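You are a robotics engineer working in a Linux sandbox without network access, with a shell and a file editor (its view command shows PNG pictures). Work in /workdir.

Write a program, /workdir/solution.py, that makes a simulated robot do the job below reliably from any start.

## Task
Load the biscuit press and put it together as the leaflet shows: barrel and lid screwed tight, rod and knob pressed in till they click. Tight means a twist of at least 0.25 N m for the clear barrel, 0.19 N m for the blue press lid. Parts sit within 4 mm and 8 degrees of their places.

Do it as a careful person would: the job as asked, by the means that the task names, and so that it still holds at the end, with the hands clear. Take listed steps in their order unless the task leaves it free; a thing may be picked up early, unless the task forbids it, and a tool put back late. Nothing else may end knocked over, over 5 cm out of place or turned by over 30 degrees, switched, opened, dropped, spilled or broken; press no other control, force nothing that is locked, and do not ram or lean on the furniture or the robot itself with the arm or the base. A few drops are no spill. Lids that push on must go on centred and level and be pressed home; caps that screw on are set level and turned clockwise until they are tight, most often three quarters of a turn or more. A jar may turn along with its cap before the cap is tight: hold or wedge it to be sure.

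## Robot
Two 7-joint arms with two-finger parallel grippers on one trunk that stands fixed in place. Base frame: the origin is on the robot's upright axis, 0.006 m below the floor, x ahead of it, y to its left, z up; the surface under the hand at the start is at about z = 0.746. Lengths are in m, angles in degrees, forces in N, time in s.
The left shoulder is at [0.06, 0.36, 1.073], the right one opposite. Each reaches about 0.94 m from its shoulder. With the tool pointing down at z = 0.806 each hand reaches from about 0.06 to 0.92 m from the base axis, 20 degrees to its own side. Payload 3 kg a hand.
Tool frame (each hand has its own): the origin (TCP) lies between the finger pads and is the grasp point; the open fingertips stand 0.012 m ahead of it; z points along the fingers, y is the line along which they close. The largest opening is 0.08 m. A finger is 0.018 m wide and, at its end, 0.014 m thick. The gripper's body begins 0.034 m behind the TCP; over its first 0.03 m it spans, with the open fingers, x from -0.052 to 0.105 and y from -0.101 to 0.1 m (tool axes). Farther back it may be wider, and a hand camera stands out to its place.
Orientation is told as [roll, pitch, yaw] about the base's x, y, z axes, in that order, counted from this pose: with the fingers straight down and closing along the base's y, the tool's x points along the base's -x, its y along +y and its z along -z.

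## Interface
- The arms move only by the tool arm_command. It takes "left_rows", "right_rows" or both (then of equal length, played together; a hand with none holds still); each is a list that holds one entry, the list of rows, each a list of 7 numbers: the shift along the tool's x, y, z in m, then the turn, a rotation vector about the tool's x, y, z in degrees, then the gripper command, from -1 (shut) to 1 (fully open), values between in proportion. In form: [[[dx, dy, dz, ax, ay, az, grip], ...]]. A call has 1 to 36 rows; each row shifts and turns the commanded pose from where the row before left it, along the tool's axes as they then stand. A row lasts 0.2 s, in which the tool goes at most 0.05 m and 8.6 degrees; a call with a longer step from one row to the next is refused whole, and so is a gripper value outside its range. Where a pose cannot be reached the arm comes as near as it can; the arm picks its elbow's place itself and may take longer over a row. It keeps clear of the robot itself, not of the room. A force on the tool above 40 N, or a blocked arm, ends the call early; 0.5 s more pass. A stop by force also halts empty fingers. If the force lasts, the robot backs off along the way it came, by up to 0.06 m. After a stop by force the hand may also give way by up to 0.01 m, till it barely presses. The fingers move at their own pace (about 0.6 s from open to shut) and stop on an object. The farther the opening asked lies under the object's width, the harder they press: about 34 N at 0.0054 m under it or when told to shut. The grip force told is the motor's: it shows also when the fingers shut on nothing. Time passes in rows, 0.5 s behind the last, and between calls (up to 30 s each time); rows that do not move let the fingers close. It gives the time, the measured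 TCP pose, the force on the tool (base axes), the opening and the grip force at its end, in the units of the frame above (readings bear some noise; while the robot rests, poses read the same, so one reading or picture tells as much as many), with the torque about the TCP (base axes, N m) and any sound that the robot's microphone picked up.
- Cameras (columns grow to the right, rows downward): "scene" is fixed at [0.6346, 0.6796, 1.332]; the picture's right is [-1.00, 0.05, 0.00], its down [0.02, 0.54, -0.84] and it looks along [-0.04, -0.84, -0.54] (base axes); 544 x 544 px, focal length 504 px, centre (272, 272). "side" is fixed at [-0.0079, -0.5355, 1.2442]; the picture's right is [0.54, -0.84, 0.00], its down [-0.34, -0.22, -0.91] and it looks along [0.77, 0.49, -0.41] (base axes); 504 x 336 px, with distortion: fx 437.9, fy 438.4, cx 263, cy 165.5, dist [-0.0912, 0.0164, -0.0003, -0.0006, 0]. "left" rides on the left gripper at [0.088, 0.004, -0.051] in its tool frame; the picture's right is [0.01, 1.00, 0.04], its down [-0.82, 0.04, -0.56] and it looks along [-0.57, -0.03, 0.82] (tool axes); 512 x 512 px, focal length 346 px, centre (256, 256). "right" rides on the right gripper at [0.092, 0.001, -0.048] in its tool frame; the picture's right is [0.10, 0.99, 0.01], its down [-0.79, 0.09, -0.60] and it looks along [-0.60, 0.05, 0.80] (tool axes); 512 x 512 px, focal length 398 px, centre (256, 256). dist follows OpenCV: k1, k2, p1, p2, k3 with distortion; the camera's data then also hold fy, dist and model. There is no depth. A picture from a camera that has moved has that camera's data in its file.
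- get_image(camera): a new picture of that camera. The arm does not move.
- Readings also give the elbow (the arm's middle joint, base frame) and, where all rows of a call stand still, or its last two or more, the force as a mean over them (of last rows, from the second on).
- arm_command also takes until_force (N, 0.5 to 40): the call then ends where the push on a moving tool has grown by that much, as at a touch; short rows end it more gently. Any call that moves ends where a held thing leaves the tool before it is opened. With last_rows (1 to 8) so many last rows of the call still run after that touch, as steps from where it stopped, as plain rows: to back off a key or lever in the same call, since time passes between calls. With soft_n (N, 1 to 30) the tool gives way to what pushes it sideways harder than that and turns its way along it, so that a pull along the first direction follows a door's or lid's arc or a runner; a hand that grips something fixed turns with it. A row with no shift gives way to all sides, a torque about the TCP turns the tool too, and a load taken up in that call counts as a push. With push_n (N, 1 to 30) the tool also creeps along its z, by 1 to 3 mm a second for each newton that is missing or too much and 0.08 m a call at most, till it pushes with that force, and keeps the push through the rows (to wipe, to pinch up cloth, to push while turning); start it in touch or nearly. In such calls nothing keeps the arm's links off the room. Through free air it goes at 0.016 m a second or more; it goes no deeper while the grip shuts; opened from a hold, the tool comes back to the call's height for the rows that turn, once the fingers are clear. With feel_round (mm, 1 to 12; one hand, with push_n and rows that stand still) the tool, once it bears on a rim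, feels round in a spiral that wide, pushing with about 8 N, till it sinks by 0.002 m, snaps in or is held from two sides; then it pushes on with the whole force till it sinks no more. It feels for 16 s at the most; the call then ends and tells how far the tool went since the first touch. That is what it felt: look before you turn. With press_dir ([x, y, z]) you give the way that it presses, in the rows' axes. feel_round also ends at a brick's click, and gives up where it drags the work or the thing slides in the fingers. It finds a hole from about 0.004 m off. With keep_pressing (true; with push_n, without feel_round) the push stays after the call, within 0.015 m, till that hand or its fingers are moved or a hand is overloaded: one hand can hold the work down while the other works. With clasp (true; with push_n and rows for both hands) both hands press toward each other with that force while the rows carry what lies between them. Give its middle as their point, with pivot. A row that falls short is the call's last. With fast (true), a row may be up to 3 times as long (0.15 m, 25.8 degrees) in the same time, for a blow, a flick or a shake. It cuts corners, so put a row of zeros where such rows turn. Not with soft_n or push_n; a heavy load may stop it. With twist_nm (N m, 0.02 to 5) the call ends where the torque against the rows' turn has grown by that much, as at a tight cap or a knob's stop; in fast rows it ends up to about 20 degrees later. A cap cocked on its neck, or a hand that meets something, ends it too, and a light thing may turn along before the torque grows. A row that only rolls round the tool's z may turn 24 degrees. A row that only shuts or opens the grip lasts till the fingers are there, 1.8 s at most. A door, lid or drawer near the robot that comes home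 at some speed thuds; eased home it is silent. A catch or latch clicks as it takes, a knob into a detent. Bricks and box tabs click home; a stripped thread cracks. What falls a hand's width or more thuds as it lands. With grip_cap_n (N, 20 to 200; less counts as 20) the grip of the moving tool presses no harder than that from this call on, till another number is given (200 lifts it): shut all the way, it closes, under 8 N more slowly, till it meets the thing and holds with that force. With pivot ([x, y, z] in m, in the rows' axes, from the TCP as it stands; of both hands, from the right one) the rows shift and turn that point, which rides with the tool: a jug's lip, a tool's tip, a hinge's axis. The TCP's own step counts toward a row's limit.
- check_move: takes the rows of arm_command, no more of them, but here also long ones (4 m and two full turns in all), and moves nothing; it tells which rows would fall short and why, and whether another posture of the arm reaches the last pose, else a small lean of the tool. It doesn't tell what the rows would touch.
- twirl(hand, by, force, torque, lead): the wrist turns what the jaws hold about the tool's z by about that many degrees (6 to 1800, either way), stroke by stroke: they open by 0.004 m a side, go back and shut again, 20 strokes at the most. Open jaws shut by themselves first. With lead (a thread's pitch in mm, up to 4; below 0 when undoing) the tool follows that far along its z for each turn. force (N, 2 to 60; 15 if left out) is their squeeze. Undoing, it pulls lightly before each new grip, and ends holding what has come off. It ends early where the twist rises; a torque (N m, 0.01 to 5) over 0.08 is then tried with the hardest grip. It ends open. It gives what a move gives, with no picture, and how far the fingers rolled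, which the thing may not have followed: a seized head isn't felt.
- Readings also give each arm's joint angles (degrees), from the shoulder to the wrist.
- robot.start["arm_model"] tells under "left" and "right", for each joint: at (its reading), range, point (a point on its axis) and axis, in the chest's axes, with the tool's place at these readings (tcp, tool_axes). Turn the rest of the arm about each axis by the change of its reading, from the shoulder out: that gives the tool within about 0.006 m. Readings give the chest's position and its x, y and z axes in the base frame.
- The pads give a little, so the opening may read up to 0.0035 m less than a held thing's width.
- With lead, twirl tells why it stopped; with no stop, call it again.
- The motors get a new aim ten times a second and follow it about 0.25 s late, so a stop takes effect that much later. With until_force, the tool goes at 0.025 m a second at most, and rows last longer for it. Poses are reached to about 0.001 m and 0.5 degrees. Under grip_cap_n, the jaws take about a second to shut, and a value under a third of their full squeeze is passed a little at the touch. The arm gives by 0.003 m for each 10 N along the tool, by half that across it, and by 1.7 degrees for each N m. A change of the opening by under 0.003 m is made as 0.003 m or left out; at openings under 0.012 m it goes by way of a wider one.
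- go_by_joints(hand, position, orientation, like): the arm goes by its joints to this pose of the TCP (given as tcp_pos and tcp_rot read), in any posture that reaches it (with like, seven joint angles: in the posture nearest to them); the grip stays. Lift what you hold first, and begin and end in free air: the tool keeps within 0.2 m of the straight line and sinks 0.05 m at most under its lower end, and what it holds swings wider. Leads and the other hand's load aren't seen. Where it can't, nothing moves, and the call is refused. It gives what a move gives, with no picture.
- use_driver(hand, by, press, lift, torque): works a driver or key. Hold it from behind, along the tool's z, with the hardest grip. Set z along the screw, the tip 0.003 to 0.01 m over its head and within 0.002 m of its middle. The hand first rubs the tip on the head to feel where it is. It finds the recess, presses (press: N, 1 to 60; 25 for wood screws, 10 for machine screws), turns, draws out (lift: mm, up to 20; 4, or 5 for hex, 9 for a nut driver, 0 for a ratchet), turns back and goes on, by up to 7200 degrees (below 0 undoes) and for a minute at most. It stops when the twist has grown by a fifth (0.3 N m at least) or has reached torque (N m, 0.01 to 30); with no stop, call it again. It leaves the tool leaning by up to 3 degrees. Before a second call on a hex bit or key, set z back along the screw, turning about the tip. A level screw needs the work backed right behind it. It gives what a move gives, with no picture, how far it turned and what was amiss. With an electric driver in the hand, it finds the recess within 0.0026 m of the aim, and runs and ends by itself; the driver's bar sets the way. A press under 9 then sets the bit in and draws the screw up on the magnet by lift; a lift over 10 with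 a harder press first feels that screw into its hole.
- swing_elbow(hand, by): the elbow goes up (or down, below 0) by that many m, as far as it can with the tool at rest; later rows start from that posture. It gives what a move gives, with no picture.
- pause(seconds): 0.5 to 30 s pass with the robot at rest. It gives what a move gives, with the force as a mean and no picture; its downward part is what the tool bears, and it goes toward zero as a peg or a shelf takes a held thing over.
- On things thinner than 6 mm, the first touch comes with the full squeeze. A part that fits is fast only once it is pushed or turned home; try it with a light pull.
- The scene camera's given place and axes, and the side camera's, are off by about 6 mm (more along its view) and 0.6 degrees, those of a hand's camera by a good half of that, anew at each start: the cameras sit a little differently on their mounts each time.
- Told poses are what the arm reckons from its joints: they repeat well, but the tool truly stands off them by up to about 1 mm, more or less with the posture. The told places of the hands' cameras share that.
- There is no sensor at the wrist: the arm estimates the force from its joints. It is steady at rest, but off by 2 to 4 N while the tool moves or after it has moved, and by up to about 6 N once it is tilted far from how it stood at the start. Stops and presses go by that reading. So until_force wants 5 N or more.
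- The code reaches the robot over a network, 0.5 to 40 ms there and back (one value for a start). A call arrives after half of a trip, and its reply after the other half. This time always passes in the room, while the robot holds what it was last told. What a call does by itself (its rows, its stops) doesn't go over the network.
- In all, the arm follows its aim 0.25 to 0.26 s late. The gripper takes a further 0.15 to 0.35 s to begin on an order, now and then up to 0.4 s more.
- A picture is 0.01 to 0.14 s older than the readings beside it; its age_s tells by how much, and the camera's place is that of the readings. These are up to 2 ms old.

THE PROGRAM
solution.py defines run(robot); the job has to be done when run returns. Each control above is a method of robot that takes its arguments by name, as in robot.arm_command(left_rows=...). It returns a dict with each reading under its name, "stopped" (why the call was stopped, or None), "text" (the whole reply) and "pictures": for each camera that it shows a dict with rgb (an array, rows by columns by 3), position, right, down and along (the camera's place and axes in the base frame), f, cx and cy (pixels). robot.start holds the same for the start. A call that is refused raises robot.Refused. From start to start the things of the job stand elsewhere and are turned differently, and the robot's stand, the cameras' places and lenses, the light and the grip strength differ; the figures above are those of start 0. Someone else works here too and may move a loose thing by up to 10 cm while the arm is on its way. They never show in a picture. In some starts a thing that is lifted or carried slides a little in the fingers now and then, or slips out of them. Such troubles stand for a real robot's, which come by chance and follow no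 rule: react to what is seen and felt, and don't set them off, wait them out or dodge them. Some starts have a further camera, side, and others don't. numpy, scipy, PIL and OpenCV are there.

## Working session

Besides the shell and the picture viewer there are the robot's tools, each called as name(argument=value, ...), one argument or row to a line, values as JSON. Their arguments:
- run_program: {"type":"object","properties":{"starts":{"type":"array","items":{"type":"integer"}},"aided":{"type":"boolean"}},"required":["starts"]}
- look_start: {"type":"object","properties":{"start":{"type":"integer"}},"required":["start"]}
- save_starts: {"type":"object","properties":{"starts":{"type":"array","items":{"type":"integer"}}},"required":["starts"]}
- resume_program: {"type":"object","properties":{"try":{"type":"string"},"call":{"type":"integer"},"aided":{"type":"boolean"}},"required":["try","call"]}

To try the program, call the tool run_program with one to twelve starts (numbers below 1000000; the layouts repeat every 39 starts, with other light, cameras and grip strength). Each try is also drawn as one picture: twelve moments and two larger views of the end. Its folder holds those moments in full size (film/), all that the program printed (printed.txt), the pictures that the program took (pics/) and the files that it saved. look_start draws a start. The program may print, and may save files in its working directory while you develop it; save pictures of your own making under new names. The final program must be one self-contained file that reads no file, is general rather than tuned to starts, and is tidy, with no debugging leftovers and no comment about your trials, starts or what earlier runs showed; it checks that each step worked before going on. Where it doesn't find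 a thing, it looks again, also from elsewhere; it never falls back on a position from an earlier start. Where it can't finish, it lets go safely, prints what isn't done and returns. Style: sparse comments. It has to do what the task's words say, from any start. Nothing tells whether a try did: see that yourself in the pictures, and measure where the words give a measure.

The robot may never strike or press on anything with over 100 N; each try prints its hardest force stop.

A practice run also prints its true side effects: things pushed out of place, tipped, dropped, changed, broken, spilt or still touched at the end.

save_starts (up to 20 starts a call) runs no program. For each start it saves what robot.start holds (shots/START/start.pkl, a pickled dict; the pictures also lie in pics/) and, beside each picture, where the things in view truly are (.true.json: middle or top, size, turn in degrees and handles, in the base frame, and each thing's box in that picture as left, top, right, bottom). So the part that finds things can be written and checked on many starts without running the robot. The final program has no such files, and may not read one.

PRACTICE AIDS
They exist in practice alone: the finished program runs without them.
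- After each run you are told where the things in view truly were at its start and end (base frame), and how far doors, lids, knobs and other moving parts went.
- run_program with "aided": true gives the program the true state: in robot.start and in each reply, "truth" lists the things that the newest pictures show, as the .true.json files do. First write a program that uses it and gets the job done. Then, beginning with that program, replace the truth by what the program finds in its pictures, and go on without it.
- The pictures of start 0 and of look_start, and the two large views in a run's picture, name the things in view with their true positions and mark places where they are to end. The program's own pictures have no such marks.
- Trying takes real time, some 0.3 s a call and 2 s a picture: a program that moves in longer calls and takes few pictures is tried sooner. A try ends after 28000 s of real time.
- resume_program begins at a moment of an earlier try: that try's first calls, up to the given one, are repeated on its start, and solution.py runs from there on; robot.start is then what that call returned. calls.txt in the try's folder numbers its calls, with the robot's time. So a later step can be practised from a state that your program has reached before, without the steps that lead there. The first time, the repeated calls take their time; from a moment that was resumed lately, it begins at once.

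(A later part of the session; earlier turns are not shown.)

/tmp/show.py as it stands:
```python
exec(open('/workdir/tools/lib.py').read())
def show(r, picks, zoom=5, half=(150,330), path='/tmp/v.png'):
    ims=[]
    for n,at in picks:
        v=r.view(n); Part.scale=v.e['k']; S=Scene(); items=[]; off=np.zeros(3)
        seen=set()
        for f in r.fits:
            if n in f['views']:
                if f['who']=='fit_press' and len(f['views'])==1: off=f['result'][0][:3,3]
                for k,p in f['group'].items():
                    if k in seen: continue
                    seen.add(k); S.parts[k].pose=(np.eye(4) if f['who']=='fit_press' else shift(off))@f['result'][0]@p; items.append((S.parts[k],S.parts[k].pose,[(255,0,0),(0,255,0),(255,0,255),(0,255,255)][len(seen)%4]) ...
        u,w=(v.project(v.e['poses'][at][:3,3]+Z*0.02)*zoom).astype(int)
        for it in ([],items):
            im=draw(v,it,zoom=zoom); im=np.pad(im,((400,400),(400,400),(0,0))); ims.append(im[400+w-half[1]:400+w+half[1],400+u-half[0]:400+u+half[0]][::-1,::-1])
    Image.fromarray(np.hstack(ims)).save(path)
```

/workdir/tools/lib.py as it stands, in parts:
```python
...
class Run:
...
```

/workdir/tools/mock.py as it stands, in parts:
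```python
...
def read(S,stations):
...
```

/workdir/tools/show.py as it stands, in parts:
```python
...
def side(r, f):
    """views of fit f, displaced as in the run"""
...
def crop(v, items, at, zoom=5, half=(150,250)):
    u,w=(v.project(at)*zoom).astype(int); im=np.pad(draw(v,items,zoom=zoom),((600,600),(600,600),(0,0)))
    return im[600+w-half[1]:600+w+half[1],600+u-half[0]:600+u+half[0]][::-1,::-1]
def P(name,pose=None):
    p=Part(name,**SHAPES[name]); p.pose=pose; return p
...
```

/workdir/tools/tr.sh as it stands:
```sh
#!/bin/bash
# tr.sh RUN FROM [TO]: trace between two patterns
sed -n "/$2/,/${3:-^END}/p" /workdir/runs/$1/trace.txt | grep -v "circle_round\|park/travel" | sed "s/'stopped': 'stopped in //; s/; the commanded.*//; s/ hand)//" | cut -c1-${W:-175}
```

```bash
cd /workdir && W=200 tools/tr.sh 042_start142 'STEP 1043' 'FAILED 1065' | tail -16;  W=200 tools/tr.sh 042_start142 'STEP 1174' 'sight dough' | grep -v 'side\|fit'| head -20 | tail -16; W=190 tools/tr.sh 042_start142 'sight collar' 'FAILED 1743' > /tmp/t; head -22 /tmp/t; tail -16 /tmp/t
```

```text
  . 1052 go/travel l 1 1257 [740.3 384.2 839.8] [0 0 0] F [-2 -1 1] Tz 0.12 -0.03 w 51.7 0.1  
  . 1053 reach/trim l 7 1258 [740.2 383.9 807.5] [0 0 -0] F [-1 -0 2] Tz -0.02 0.0 w 51.7 0.1  
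  . 1054 grip/jaws l 1 1260 [740.1 384.2 807.4] [0 0 -0] F [-1 -0 2] Tz -0.03 -0.01 w 38.5 0.1  
  . 1055 grip/jaws l 1 1261 [740.4 384.0 807.8] [0 0 -0] F [-0 -0 1] Tz -0.03 0.0 w 27.2 11.8 !! {row 1 (left: the held thing left the tool
  . 1056 pick/grip l 5 1262 [740.3 384.1 807.5] [0 0 -0] F [-1 0 1] Tz -0.01 -0.01 w 32.4 0.4  
  . 1057 pick/grip l 5 1264 [740.3 384.1 807.5] [0 0 -0] F [-1 -0 1] Tz -0.03 -0.01 w 32.4 0.7  
  . 1058 grip/jaws l 1 1265 [740.5 384.0 807.9] [0 0 -0] F [-1 -0 1] Tz -0.02 -0.01 w 24.8 13.5 !! {row 1 (left: the held thing left the tool
  . 1059 pick/grip l 5 1267 [740.5 384.0 807.9] [0 0 -0] F [-1 -0 1] Tz -0.03 0.0 w 29.2 1.3  
  . 1060 pick/grip l 5 1268 [740.5 384.0 807.9] [0 0 -0] F [-1 -0 1] Tz -0.02 0.0 w 29.2 0.9  
  . 1061 grip/jaws l 1 1269 [740.6 383.9 807.9] [0 0 -0] F [-1 -0 1] Tz -0.03 0.0 w 26.3 4.5  
  . 1062 pick/grip l 5 1270 [740.9 383.9 808.2] [0 0 -0] F [-1 0 1] Tz -0.03 -0.01 w 22.1 15.2 !! {row 2 (left: the held thing left the tool
  . 1063 pick/grip l 5 1272 [740.9 383.9 808.1] [0 0 -0] F [-1 -0 2] Tz -0.02 0.0 w 26.5 0.8  
  . 1064 pick/jaws l 1 1273 [740.9 383.9 808.1] [0 0 -0] F [-1 -0 2] Tz -0.02 0.0 w 51.5 0.1  
  . 1065 take/pick l 1 1274 [740.1 384.2 840.6] [0 0 -0] F [0 -0 0] Tz 0.02 -0.04 w 51.5 0.0  
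 < pick 1065 TROUBLE the fingers missed the dough
FAILED 1065 load the dough Trouble('the fingers missed the dough') ['add', 'take', 'pick']
  . 1182 reach/trim l 7 1378 [741.1 380.1 806.7] [-0 0 0] F [-0 0 3] Tz -0.06 0.23 w 52.0 0.0  
  . 1183 grip/jaws l 1 1379 [741.0 380.3 807.2] [-0 0 -0] F [0 0 2] Tz -0.08 0.22 w 39.1 0.1  
  . 1184 grip/jaws l 1 1380 [741.0 380.4 807.2] [-0 0 -0] F [0 1 2] Tz -0.07 0.22 w 32.0 0.2  
  . 1185 pick/grip l 5 1382 [741.0 380.3 807.1] [-0 0 -0] F [0 1 2] Tz -0.07 0.22 w 32.0 0.2  
  . 1186 pick/grip l 5 1383 [741.0 380.3 807.1] [-0 0 -0] F [0 1 2] Tz -0.07 0.22 w 32.0 0.3  
  . 1187 grip/jaws l 1 1384 [741.0 380.4 807.2] [-0 0 -0] F [0 1 2] Tz -0.08 0.23 w 29.2 0.5  
  . 1188 pick/grip l 5 1386 [741.0 380.4 807.2] [-0 0 -0] F [0 1 2] Tz -0.08 0.22 w 29.2 0.5  
  . 1189 pick/grip l 5 1387 [741.0 380.4 807.2] [-0 0 -0] F [0 1 2] Tz -0.07 0.22 w 29.2 0.6  
  . 1190 grip/jaws l 1 1389 [741.0 380.4 807.2] [-0 0 -0] F [0 0 2] Tz -0.08 0.23 w 25.4 2.2 !! {row 1 (left: the held thing left the tool
  . 1191 pick/grip l 5 1390 [741.0 380.4 807.2] [-0 0 -0] F [0 0 2] Tz -0.06 0.22 w 25.2 2.6  
  . 1192 pick/grip l 5 1392 [741.0 380.4 807.2] [-0 0 -0] F [0 0 2] Tz -0.07 0.22 w 25.2 2.8  
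  . 1193 pick/nudge l 3 1393 [741.0 380.2 836.8] [-0 0 -0] F [-1 1 -0] Tz -0.06 0.23 w 25.2 2.4  
  . 1194 travel/travel l 25 1399 [550.5 107.2 841.7] [0 0 -75] F [-2 -0 -0] Tz 0.05 0.13 w 25.2 2.8  
  . 1195 go/travel l 14 1402 [481.5 8.0 944.1] [-0 0 -75] F [-0 0 -1] Tz -0.11 0.15 w 25.2 2.5  
  . 1196 go/travel r 18 1408 [589.0 -68.4 959.0] [-0 -28 145] F [-0 -1 0] Tz 0.07 -0.01 w 79.9 0.1  
  . 1199 go/travel r 6 1411 [512.2 -87.8 944.2] [0 -28 108] F [-0 1 1] Tz 0.19 0.03 w 79.9 0.0  
  fit sight collar [1468, 1471, 1474] moved [-0.1 0.1 -0.2] rot 1.9 err [0.0 -0.1 2.2] tilt 0  score 0.64 0.61
  . 1476 add/trim l 3 1864 [483.2 3.8 958.1] [0 22 -75] F [1 0 0] Tz -0.04 0.11 w 21.2 24.9  
  . 1477 add/trim l 1 1865 [482.6 2.5 954.2] [0 22 -75] F [-1 1 1] Tz 0.01 0.14 w 21.2 24.8  
 > sink 1477 left 
  . 1478 sink/trim l 1 1866 [482.6 4.2 952.8] [-0 22 -75] F [-1 0 0] Tz 0.03 0.13 w 21.2 25.3  
  . 1479 lower/trim l 27 1869 [483.2 3.4 933.0] [-0 22 -75] F [0 1 2] Tz 0.18 0.13 w 21.2 25.2 !! {row 12 (left:'} 
  . 1480 lower/nudge l 3 1870 [483.2 2.4 933.0] [-0 22 -75] F [-0 2 10] Tz 0.2 0.12 w 21.2 24.9  
  . 1481 lower/nudge l 1 1871 [483.2 2.4 933.0] [-0 22 -75] F [0 1 3] Tz 0.2 0.14 w 21.2 25.1  
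  . 1482 sink/nudge l 1 1871 [483.0 2.6 937.7] [-0 22 -75] F [0 0 -0] Tz 0.1 0.13 w 21.2 25.0  
  . 1483 sink/trim l 1 1872 [482.8 2.8 936.6] [0 22 -75] F [0 0 -0] Tz 0.06 0.14 w 21.2 25.0  
  . 1484 lower/trim l 18 1874 [483.1 2.7 932.7] [0 22 -75] F [0 -0 1] Tz 0.06 0.14 w 21.2 25.1 !! {row 4 (left: '} 
  . 1485 lower/nudge l 3 1875 [483.1 2.2 932.6] [0 22 -75] F [0 1 8] Tz 0.02 0.13 w 21.2 24.8  
  . 1486 lower/nudge l 1 1875 [482.1 2.3 932.5] [0 22 -75] F [1 0 0] Tz 0.05 0.14 w 21.2 24.8  
  . 1487 sink/nudge l 1 1876 [483.1 2.4 937.7] [0 22 -75] F [1 0 -1] Tz -0.02 0.14 w 21.2 25.2  
  . 1488 sink/trim l 1 1877 [481.3 4.0 936.3] [0 22 -75] F [1 -0 0] Tz -0.01 0.14 w 21.2 24.8  
  . 1489 lower/trim l 18 1878 [481.9 3.1 932.9] [0 22 -75] F [2 1 0] Tz 0.04 0.13 w 21.2 25.4 !! {row 5 (left: '} 
  . 1490 lower/nudge l 3 1880 [481.8 2.6 932.4] [0 22 -75] F [2 2 7] Tz 0.07 0.13 w 21.2 25.2  
  . 1491 lower/nudge l 1 1880 [481.4 3.2 932.4] [0 22 -75] F [2 0 -0] Tz 0.04 0.13 w 21.2 25.5  
  . 1492 sink/nudge l 1 1881 [481.5 3.2 937.7] [0 22 -75] F [1 1 -2] Tz -0.09 0.13 w 21.2 25.0  
  . 1493 sink/trim l 1 1882 [483.4 2.9 936.4] [-0 22 -75] F [1 -0 -1] Tz -0.01 0.07 w 21.2 24.8  
  . 1494 lower/trim l 18 1883 [483.9 3.2 932.2] [-0 22 -75] F [2 0 0] Tz -0.03 0.08 w 21.2 24.8 !! {row 4 (left: '} 
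  . 1495 lower/nudge l 3 1884 [484.1 2.9 931.9] [-0 22 -75] F [1 0 7] Tz -0.05 0.08 w 21.2 25.0  
  . 1727 sink/trim l 1 2107 [483.6 -0.4 917.9] [0 22 -75] F [0 2 1] Tz -0.12 0.19 w 21.1 25.5  
  . 1728 lower/trim l 9 2109 [484.1 -0.5 911.7] [0 22 -75] F [-0 2 2] Tz -0.1 0.18 w 21.1 25.3 !! {row 6 (left: '} 
  . 1729 lower/nudge l 3 2110 [484.2 -1.2 910.9] [0 22 -75] F [-0 2 8] Tz -0.07 0.18 w 21.1 24.9  
  . 1730 lower/nudge l 1 2111 [484.3 -0.2 911.0] [0 22 -75] F [-0 1 -0] Tz -0.1 0.2 w 21.1 24.8  
  . 1731 sink/nudge l 1 2112 [484.4 0.0 916.8] [0 22 -75] F [0 1 1] Tz -0.07 0.19 w 21.1 24.5  
  . 1732 sink/trim l 1 2112 [483.0 -0.9 915.9] [-0 22 -75] F [0 1 1] Tz -0.02 0.19 w 21.1 24.4  
  . 1733 lower/trim l 8 2114 [483.6 -0.7 908.7] [0 22 -75] F [1 -1 -2] Tz -0.05 0.15 w 21.1 25.3 !! {row 6 (left: '} 
  . 1734 lower/nudge l 3 2115 [483.6 -0.7 907.3] [0 22 -75] F [0 -0 2] Tz -0.06 0.16 w 21.1 25.1  
  . 1735 lower/trim l 4 2116 [483.4 -1.1 899.5] [-0 22 -75] F [1 1 1] Tz 0.07 0.17 w 21.1 24.5  
  . 1736 release/jaws l 1 2118 [483.4 -1.1 899.4] [-0 22 -75] F [1 0 -1] Tz 0.06 0.18 w 35.1 0.0  
  . 1737 release/nudge l 1 2118 [483.6 -0.9 909.0] [-0 22 -75] F [0 1 -2] Tz -0.12 0.18 w 35.1 0.1  
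  . 1738 add/nudge l 5 2120 [483.5 -1.1 979.2] [-0 22 -75] F [-1 1 -2] Tz -0.09 0.22 w 35.1 0.0  
  . 1739 add/jaws l 1 2121 [483.5 -1.4 979.2] [-0 22 -75] F [-1 1 -2] Tz -0.1 0.21 w 79.9 0.0  
  . 1740 go/travel r 18 2126 [662.7 -119.5 1026.2] [0 -28 145] F [0 -1 -1] Tz 0.19 -0.14 w 79.9 0.1  
  . 1743 go/travel r 6 2128 [595.8 -137.9 1013.3] [-1 -28 128] F [-0 -0 1] Tz 0.12 -0.17 w 79.9 0.0 !! {'right hand out of reach, approached as f': 'row 4 (row 4: the arm would meet the othe
FAILED 1743 slip on the collar Trouble('the right arm stopped on its way') ['add', 'side_views', 'watch', 'go', 'travel']
```

```bash
cd /workdir && cat > /tmp/s.py <<'EOF'
exec(open('/workdir/tools/show.py').read())
r=Run('042_start142'); ims=[]
for f in r.fits:
    if f['who'] in('locate','sight') and 'dough' in f['group']:
        pose=f['result'][0]@f['group']['dough']
        for v in side(r,f)[:2]: ims.append(crop(v,[(P('dough'),pose,(0,255,0))],pose[:3,3],zoom=2,half=(170,200)))
Image.fromarray(np.vstack([np.hstack(ims[0::2]),np.hstack(ims[1::2])])).save('/tmp/v.png')
for e in r.log:
    if e['n'] in (1050,1047,1181,1178): print(e['T']['dough'])
EOF
python3 /tmp/s.py
```

```text
(no output)
```

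View /tmp/v.png

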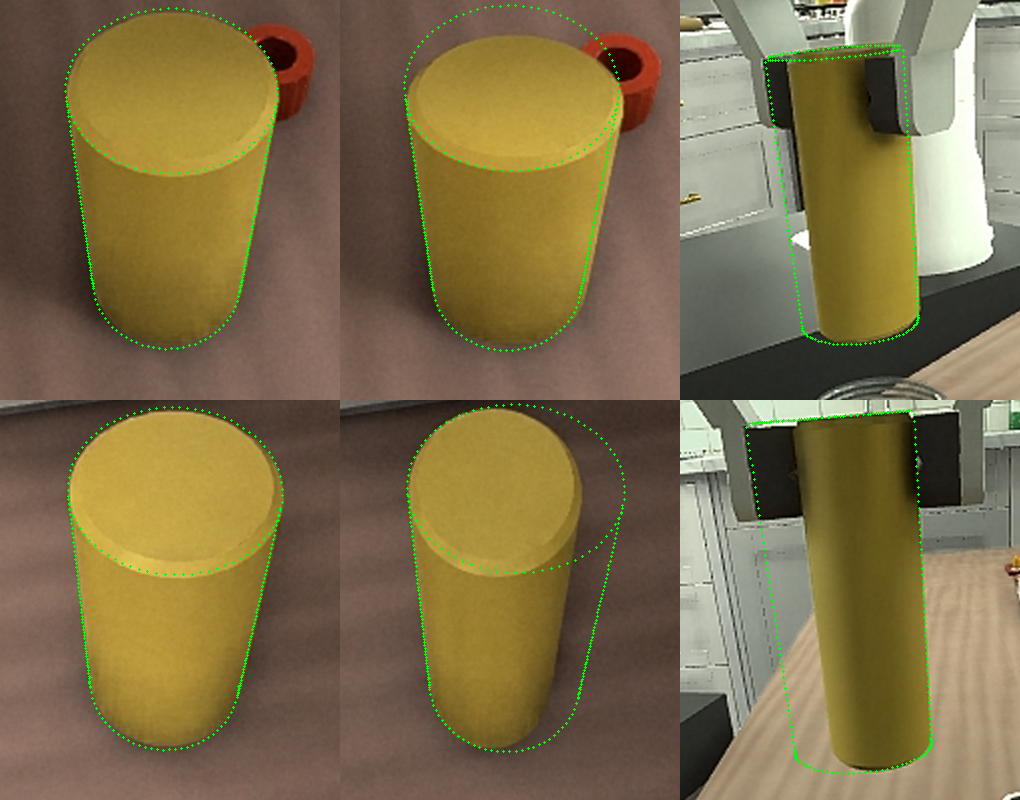

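```bash
cd /workdir; for d in runs/0*_start*; do [ -f $d/trace.txt ] && grep -q 'locate dough' $d/trace.txt && { echo "== $d $(grep END $d/trace.txt | cut -d' ' -f4,5)"; grep -A12 -m1 'locate dough' $d/trace.txt | grep -E 'grip|pick/' | sed -E 's/.* w ([0-9.]+) ([0-9.]+)( !! .*left the)?.*/\1:\2\3/; s/ !!.*left the/!/' | tr '\n' ' '; echo; }; done
```

```text
== runs/031_start121 k 1.0181
56.1:0.1 42.9:0.1 36.6:1.7 36.6:2.1 36.6:1.2 28.1:12.0! 28.7:1.9 33.3:0.7 25.4:13.9! 30.0:1.9 30.0:1.8 
== runs/031_start137 k 1.0214
56.0:0.1 42.9:0.1 36.5:1.9 36.5:2.4 36.5:1.6 36.5:1.8! 36.5:2.1 
== runs/031_start138 k 0.9467
53.0:0.0 40.0:0.0 33.8:1.8 33.8:1.7 33.8:2.3 33.8:2.5 
== runs/032_start140 k 0.9291
52.0:0.0 39.0:0.1 31.7:3.0! 31.7:2.3 31.7:2.9 31.7:2.9 
== runs/033_start140 k 0.9295
39.0:0.1 31.8:2.7! 31.8:2.6 31.8:2.6 31.8:2.3 
== runs/033_start141 k 1.0484
43.9:0.0 37.4:1.5! 37.4:1.5 37.4:1.2 34.3:3.9 34.3:4.5 34.3:4.3 34.3:3.6 
== runs/034_start138 k 0.9609
39.8:0.1 34.3:1.5 33.8:1.1! 33.8:2.2 33.8:1.0 
== runs/042_start142 k 0.9300
38.5:0.1 27.2:11.8! 32.4:0.4 32.4:0.7 24.8:13.5! 29.2:1.3 29.2:0.9 26.3:4.5 22.1:15.2! 26.5:0.8 
== runs/042_start143 k 0.9369
39.1:0.0 32.3:2.7! 32.3:2.1 32.3:2.4 32.3:2.7 
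```

```bash
cd /workdir
for s in 143 ; do echo == $s; grep -vE '^  \.|^   side|fit refined|fit fit_press|^ <|^ > (surv|pick|try)' runs/042_start$s/trace.txt | sed 's/\[[0-9, ]*\] moved/mv/; s/ rot 0.0//' | cut -c1-150 | sed -n '/STEP.*barrel/,$p' | grep -v enters_hub| head -90; done
```

```text
== 143
STEP 198 set in the barrel
  fit locate barrel mv [0.8 -6.7 0.7] rot -0.2 err [0.8 -1.0 0.4] tilt 90 grow -0.0% score 0.51 0.54
 > set_down 209 left 
  fit locate lid mv [1.3 -2.8 -0.2] err [0.5 -1.1 0.3](old) tilt 0 grow 0.7% score 0.83 0.86
 > set_down 233 right
  fit locate lid mv [0.2 -3.2 0.7] err [-127.1 36.8 1.2](old) tilt 0 grow 0.5% score 0.81 0.81
  fit sight lid mv [1.2 -0.7 -0.0] rot 0.4 err [106.3 300.3 -72.5](old) tilt 0  score 0.76 0.84
 > set_down 281 left 
  fit locate barrel mv [0.7 -0.1 -0.2] err [-0.2 0.3 0.1] tilt 180 grow 0.3% score 0.55 0.57
 > set_down 299 right
  fit locate barrel mv [3.2 -6.7 0.1] rot -0.2 err [-0.2 -0.7 -0.3] tilt 90 grow -0.4% score 0.54 0.52
 > set_down 314 right
  fit locate barrel mv [0.1 0.1 -0.1] err [0.1 -0.3 0.1] tilt 0 grow -0.1% score 0.61 0.61
  fit sight barrel mv [0.5 -0.0 -0.3] rot -1.7 err [-0.2 -1.1 -1.7] tilt 0  score 0.51 0.48
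 > sink 342 right 
FAILED 1178 set in the barrel Trouble('the barrel does not go in') ['add_barrel', 'add', 'sink']
 > set_down 1178 right
   presence foot 0.62/9 barrel 0.19/13 dough 0.68/6 piston 0.72/4 rod 0.27/6 lid 0.71/1 collar 0.69/4 handle 0.62/5 knob 0.64/7
STEP 1293 set in the barrel
  fit locate barrel mv [-3.4 -13.3 -0.2] err [-0.2 -0.7 0.0] tilt 0 grow 0.1% score 0.61 0.61
  fit sight barrel mv [-0.3 -0.3 -0.8] rot -1.2 err [-0.4 -1.3 -1.3] tilt 0  score 0.51 0.49
 > sink 1316 right 
STEP 1415 screw the barrel tight
 > screw 1425 left barrel  
 > screw 1469 left barrel    right
STEP 1490 load the dough
  fit locate dough mv [-0.5 -6.3 -0.7] err [0.2 -0.0 0.0] tilt 0 grow 0.0% score 0.76 0.76
  fit sight dough mv [0.6 0.6 0.2] rot -1.8 err [-0.3 1.7 -1.4] tilt 0  score 0.62 0.51
 > sink 1519 left 
STEP 1534 put in the piston
  fit locate piston mv [-0.2 -4.8 -0.2] err [-0.3 -0.5 0.4] tilt 0 grow 0.4% score 0.80 0.83
  fit sight piston mv [-0.4 -0.2 0.3] rot -2.0 err [-1.3 1.0 -1.0] tilt 0  score 0.62 0.57
 > sink 1560 right 
STEP 1575 set in the rod
  fit locate rod mv [0.9 -6.3 -0.4] err [0.9 -0.4 -0.1] tilt 0 grow 0.1% score 0.43 0.45
  fit sight rod mv [-0.0 -0.1 -0.2] rot 0.3 err [-0.6 0.9 -0.5] tilt 0  score 0.62 0.54
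 > sink 1599 left 
STEP 1617 click the rod home
STEP 1635 set on the lid
  fit locate lid mv [0.2 1.8 -0.4] err [0.6 0.7 0.1] tilt 0 grow 0.3% score 0.81 0.81
FAILED 1648 set on the lid Trouble('the lid slipped out of the fingers') ['add', 'present', 'go', 'travel', 'travel', 'follow']
   presence foot 0.58/1 lid 0.18/19 collar 0.69/4 handle 0.63/5 knob 0.64/7
STEP 1757 set on the lid
  fit locate lid mv [13.3 8.5 -0.3] err [-3.7 1.1 3.9] tilt 0 grow 0.1% score 0.15 0.12
FAILED 1763 set on the lid Trouble('the lid is not where it was seen') ['add', 'take', 'pick', 'locate']
   presence foot 0.53/1 lid 0.17/19 collar 0.68/4 handle 0.62/5 knob 0.62/7
   spot lid [420 155 746] z1.0 0 score 0.71 rival 0.06 err [1 1 0] tilt 0
STEP 1874 set on the lid
  fit locate lid mv [-0.3 -0.2 0.1] err [-0.7 0.0 0.5] tilt 0 grow 0.2% score 0.82 0.85
  fit sight lid mv [0.2 0.1 0.1] rot -0.8 err [1.3 0.3 0.4] tilt 0  score 0.78 0.77
 > sink 1897 left 
STEP 1919 screw the lid tight
 > screw 1935 left lid    right
STEP 1988 slip on the collar
  fit locate collar mv [6.8 -11.6 0.0] err [79.7 -12.4 -0.2] tilt 0 grow 0.1% score 0.00 0.00
FAILED 1996 slip on the collar Trouble('the collar is not where it was seen') ['add', 'take', 'pick', 'locate']
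   presence foot 0.56/2 collar 0.00/73 handle 0.61/5 knob 0.61/7
   spot collar [700 -25 743] z1.0 0 score 0.65 rival 0.22 err [1 -2 -0] tilt 0
STEP 2105 slip on the collar
  fit locate collar mv [-0.6 -0.0 0.0] err [-0.3 -0.9 -0.2] tilt 0 grow -0.2% score 0.84 0.87
  fit sight collar mv [2.0 0.8 0.4] rot 2.0 err [-0.9 0.0 1.6] tilt 0  score 0.62 0.72
 > sink 2128 right 
STEP 2596 slip on the handle
  fit locate handle mv [0.9 -5.7 -0.4] rot 0.3 err [0.8 -0.6 -0.6] tilt 0 grow -1.2% score 0.70 0.70
  fit sight handle mv [0.3 -1.2 0.2] rot -0.2 err [1.4 -1.6 -0.4] tilt 0  score 0.64 0.71
 > sink 2621 right 
STEP 2751 set on the knob
  fit locate knob mv [-2.0 -6.1 -2.7] err [-1.8 0.9 -2.5] tilt 0 grow -0.4% score 0.75 0.76
  fit sight knob mv [-0.2 -1.3 -0.5] rot 1.7 err [1.7 0.5 3.1] tilt 1  score 0.55 0.67
 > sink 2776 left 
STEP 2793 click the knob home
FAILED 2814 click the knob home Trouble('the knob did not click') ['click']
   presence foot 0.57/1
STEP 2924 click the knob home
FAILED 2943 click the knob home Trouble('the knob did not click') ['click']
   presence foot 0.53/1
STEP 3055 click the knob home
END t 3382 k 0.9369 table 0.7344 cpu 235
SEAT foot [0 0 -0] disc [0 0 0] barrel [0 0 -0] dough [-1 0 -1] piston [0 0 -1] rod [0 0 -1] lid [0 0 -1] collar [0 0 -0] handle [0 0 -0] knob [0 0 -1
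```

```bash
cd /workdir && W=230 tools/tr.sh 042_start143 'STEP 1635' 'FAILED 1648' | tail -7;  W=230 tools/tr.sh 042_start138 'pick 225' 'FAILED 236' | tail -7; W=200 tools/tr.sh 042_start138 'sight lid' 'FAILED 412'; W=170 tools/tr.sh 042_start143 'sight knob' 'FAILED 2814'
```

```text
  fit locate lid [1640, 1643] moved [0.2 1.8 -0.4] rot 0.0 err [0.6 0.7 0.1] tilt 0 grow 0.3% score 0.81 0.81
  . 1644 go/travel l 2 1901 [402.3 169.1 785.1] [0 43 0] F [0 2 1] Tz 0.37 0.07 w 69.0 0.1  
  . 1645 reach/trim l 7 1903 [401.3 168.7 752.7] [0 43 -0] F [-1 2 0] Tz 0.47 0.05 w 69.0 0.0  
  . 1646 grip/jaws l 1 1904 [401.6 168.5 753.0] [0 43 -0] F [-0 1 -0] Tz 0.4 0.06 w 53.3 29.2  
  . 1647 pick/nudge l 3 1906 [401.3 169.0 783.1] [0 43 -0] F [-1 0 -1] Tz 0.34 0.05 w 53.3 29.2  
  . 1648 travel/travel l 18 1908 [403.2 148.9 784.6] [-11 46 35] F [0 2 -1] Tz 0.3 0.01 w 0.0 16.2 !! {row 8 (left: the held thing left the tool
FAILED 1648 set on the lid Trouble('the lid slipped out of the fingers') ['add', 'present', 'go', 'travel', 'travel', 'follow']
  . 232 go/travel r 1 304 [529.8 -451.4 785.6] [0 43 0] F [2 1 0] Tz 0.08 0.06 w 69.9 0.1  
  . 233 reach/trim r 7 306 [529.8 -450.9 753.8] [0 43 0] F [0 1 1] Tz 0.07 0.05 w 69.9 0.1  
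  . 234 grip/jaws r 1 307 [529.7 -451.0 753.6] [0 43 0] F [1 1 0] Tz 0.07 0.07 w 54.9 29.2  
  . 235 pick/nudge r 3 308 [529.7 -451.5 783.7] [0 43 0] F [-0 3 -2] Tz 0.01 0.04 w 54.9 28.4  
  . 236 travel/travel r 25 313 [428.4 -248.7 828.7] [11 45 -78] F [3 -1 2] Tz -0.03 0.03 w 39.5 0.0 !! {row 19 (right: the held thing left the tool
 < try_lid 236 TROUBLE the lid slipped out of the fingers
FAILED 236 set in the barrel Trouble('the lid slipped out of the fingers') ['add_barrel', 'try_lid', 'present', 'go', 'travel', 'travel', 'follow']
  fit sight lid [384, 387, 390] moved [1.4 0.5 0.4] rot 0.6 err [200.6 -71.1 16.0](old) tilt 0  score 0.78 0.77
  . 392 go/travel r 1 476 [338.0 -155.9 880.7] [1 43 -68] F [2 1 2] Tz -0.11 -0.01 w 54.9 28.7  
  . 393 go/travel l 18 480 [337.3 -57.8 803.0] [4 88 94] F [6 -2 2] Tz -0.66 -0.04 w 80.1 0.0  
   side 395 [0.0 0.6 -0.5] 0.58
  . 396 try_lid/steadied l 3 482 [338.2 -108.9 801.4] [1 88 91] F [7 -3 1] Tz -0.86 0.03 w 80.1 0.1  
  . 397 reach/trim l 8 484 [337.8 -149.4 799.9] [1 88 91] F [6 -3 1] Tz -0.79 0.01 w 80.1 0.1  
  . 398 grip/jaws l 1 486 [337.9 -149.4 800.0] [-0 88 90] F [6 -3 1] Tz -0.82 0.02 w 45.0 28.7  
  . 399 try_lid/trim r 3 487 [344.4 -156.7 858.7] [0 42 -68] F [1 0 1] Tz -0.14 -0.83 w 54.9 28.2  
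  . 400 lower/trim r 8 489 [344.4 -156.8 851.2] [-0 43 -68] F [2 -0 2] Tz -0.15 -0.79 w 54.6 28.1 !! {row 6 (right:'} 
  . 401 lower/nudge r 3 490 [344.5 -156.7 851.0] [-0 43 -68] F [1 0 12] Tz -0.14 -0.79 w 54.6 27.8  
  . 402 lower/nudge r 1 491 [344.5 -156.8 851.1] [-0 43 -68] F [3 -1 2] Tz -0.11 -0.81 w 54.6 27.5  
  . 403 try_lid/nudge r 1 491 [344.7 -156.6 856.0] [-0 43 -68] F [2 0 -0] Tz -0.09 -0.78 w 54.6 27.8  
  . 404 try_lid/trim r 1 492 [338.1 -156.2 855.9] [0 42 -68] F [2 0 2] Tz 0.0 -0.81 w 54.6 28.1  
  . 405 lower/trim r 10 494 [337.5 -156.2 851.3] [0 42 -68] F [3 -0 2] Tz 0.03 -0.8 w 54.6 28.4 !! {row 5 (right:'} 
  . 406 lower/nudge r 3 495 [337.9 -156.2 851.1] [1 43 -67] F [0 -2 13] Tz 0.04 -0.82 w 54.6 27.4  
  . 407 lower/nudge r 1 495 [337.9 -156.2 851.0] [0 42 -68] F [2 0 2] Tz 0.04 -0.8 w 54.6 27.9  
  . 408 try_lid/feel_in r 10 513 [341.9 -157.9 841.1] [1 43 -68] F [-0 4 8] Tz 0.13 -0.85 w 54.6 27.4 !! {'the right tool went since the first touc': '[0.0035, -0.0021, -0.0002]'} 
  . 409 try_lid/nudge r 8 515 [341.8 -160.2 879.8] [0 43 -68] F [2 1 -0] Tz -0.23 -0.89 w 54.6 27.9  
  . 410 steadied/jaws l 1 516 [337.9 -149.1 800.3] [-1 88 90] F [6 -3 1] Tz -0.85 -0.23 w 80.1 0.1  
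  . 411 try_lid/steadied l 5 518 [337.2 -58.8 803.8] [-1 88 89] F [7 -4 2] Tz -0.74 -0.22 w 80.1 0.2  
 > set_down 411 right 
  . 412 go/travel r 15 522 [477.5 -255.6 784.7] [0 43 -60] F [1 0 2] Tz -0.01 -0.7 w 37.4 0.2 !! {row 15 (right: the held thing left the tool
 < set_down 412 TROUBLE the lid slipped out of the fingers
 < try_lid 412 TROUBLE the lid slipped out of the fingers
FAILED 412 set in the barrel Trouble('the lid slipped out of the fingers') ['add_barrel', 'try_lid', 'set_down', 'go', 'travel', 'follow']
  fit sight knob [2767, 2770, 2773] moved [-0.2 -1.3 -0.5] rot 1.7 err [1.7 0.5 3.1] tilt 1  score 0.55 0.67
  . 2775 add/trim l 3 3077 [416.9 -4.3 949.0] [0 23 -75] F [0 1 1] Tz 0.23 -0.02 w 21.3 29.1  
  . 2776 add/trim l 1 3078 [416.3 -4.9 945.6] [0 22 -75] F [0 1 0] Tz 0.3 -0.01 w 21.3 28.9  
 > sink 2776 left 
  . 2777 sink/trim l 1 3078 [416.3 -4.5 944.6] [-0 23 -75] F [1 0 1] Tz 0.28 0.0 w 21.3 29.4  
  . 2778 lower/trim l 6 3080 [416.4 -4.8 935.5] [-0 23 -75] F [1 0 1] Tz 0.24 -0.01 w 21.3 28.8 !! {row 6 (left: '} 
  . 2779 lower/nudge l 3 3081 [416.5 -5.4 935.1] [-0 23 -75] F [1 1 8] Tz 0.25 0.0 w 21.3 29.5  
  . 2780 lower/nudge l 1 3082 [416.2 -4.5 935.6] [-0 22 -75] F [1 0 1] Tz 0.19 -0.02 w 21.3 29.1  
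  . 2781 release/jaws l 1 3083 [416.4 -4.6 935.6] [-0 23 -75] F [1 0 0] Tz 0.2 -0.01 w 35.3 0.1  
  . 2782 release/nudge l 1 3084 [416.4 -4.5 945.2] [-0 23 -75] F [1 -0 0] Tz 0.16 -0.01 w 35.3 0.0  
  . 2783 add/nudge l 3 3085 [416.5 -4.3 980.8] [-0 22 -75] F [-0 0 0] Tz 0.14 -0.01 w 35.3 0.0  
  . 2784 add/jaws l 1 3087 [416.5 -4.3 980.7] [-0 23 -75] F [-0 0 0] Tz 0.14 -0.01 w 79.7 0.1  
  . 2785 go/travel r 18 3091 [590.9 -115.5 1073.0] [0 -26 145] F [-0 -3 -1] Tz -0.12 0.15 w 79.9 0.0  
  . 2788 go/travel r 6 3094 [483.9 -197.4 1072.2] [-0 -26 108] F [0 -5 -1] Tz -0.07 0.17 w 79.9 0.0  
  . 2791 go/travel r 6 3098 [365.8 -149.3 1047.8] [-0 -26 70] F [0 -4 -2] Tz 0.01 0.16 w 79.9 0.0  
  fit fit_press knob [2787, 2790, 2793] moved [-0.0 -0.2 0.0] rot 0.0 err [-0.4 2.5 -4.4] tilt 22  score 0.44 0.00
   side 2787 [0.0 -0.4 0.2] 0.40
   side 2790 [0.0 -0.3 0.3] 0.44
   side 2793 [-0.0 -0.2 -0.3] 0.46
  fit refined knob [2787, 2790, 2793] moved [-0.1 -0.6 1.0] rot 0.0 err [0.0 0.9 -1.6] tilt 22  score 0.42 0.42
STEP 2793 click the knob home
  . 2796 go/travel r 18 3111 [416.4 -91.8 882.5] [-177 88 93] F [-2 -9 -5] Tz -0.02 0.29 w 51.0 0.1  
   side 2798 [0.0 0.2 -0.7] 0.50
  . 2799 click/steadied r 3 3113 [416.7 -41.9 884.4] [178 88 88] F [-2 -7 -4] Tz -0.03 0.26 w 51.0 0.1  
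  . 2800 reach/trim r 8 3115 [414.8 -4.5 885.6] [176 88 86] F [-2 -6 -7] Tz -0.06 0.27 w 51.0 0.0  
  . 2801 grip/jaws r 1 3116 [415.0 -4.6 885.6] [176 88 86] F [-2 -6 -7] Tz -0.07 0.29 w 10.1 29.0  
  . 2802 go/travel l 12 3120 [414.8 1.3 984.2] [0 0 -48] F [0 1 -0] Tz 0.12 -0.15 w 0.0 22.7  
  . 2803 click/trim l 2 3122 [415.5 -0.4 955.1] [0 -0 -48] F [-0 1 0] Tz 0.27 -0.17 w 0.0 22.6  
  . 2804 click/trim l 10 3123 [415.6 -0.4 947.8] [0 0 -48] F [-0 2 1] Tz 0.28 -0.25 w 0.0 22.4 !! {row 5 (left: '} 
  . 2805 click/nudge l 2 3124 [415.3 -0.5 947.6] [0 -0 -48] F [0 2 6] Tz 0.29 -0.2 w 0.0 22.9  
  . 2806 click/nudge l 2 3125 [415.8 -1.0 947.5] [0 -0 -48] F [-0 3 11] Tz 0.3 -0.16 w 0.0 22.4  
  . 2807 click/nudge l 2 3126 [416.1 -1.2 947.3] [0 -0 -48] F [-1 4 16] Tz 0.28 -0.06 w 0.0 22.9  
  . 2808 click/nudge l 2 3127 [416.6 -1.0 947.1] [0 -0 -48] F [-2 4 19] Tz 0.32 -0.08 w 0.0 23.0  
  . 2809 click/nudge l 2 3128 [416.8 -1.2 947.0] [0 -0 -48] F [-1 4 24] Tz 0.28 -0.04 w 0.0 22.3  
  . 2810 click/nudge l 2 3129 [417.3 -1.5 946.8] [0 -0 -48] F [-3 5 30] Tz 0.29 -0.05 w 0.0 23.3  
  . 2811 click/nudge l 2 3130 [417.7 -1.8 946.7] [0 -0 -48] F [-3 6 35] Tz 0.29 -0.05 w 0.0 22.5  
  . 2812 run/click l 5 3131 [415.8 -0.1 995.0] [-0 0 -48] F [0 0 -0] Tz 0.11 -0.01 w 0.0 22.6  
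  . 2813 steadied/jaws r 1 3133 [415.2 -4.5 885.5] [177 88 87] F [-1 -6 -8] Tz -0.02 0.13 w 51.0 0.0  
  . 2814 click/steadied r 5 3135 [414.2 -94.3 882.6] [177 88 87] F [-1 -6 -6] Tz 0.07 0.15 w 51.0 0.0  
FAILED 2814 click the knob home Trouble('the knob did not click') ['click']
```

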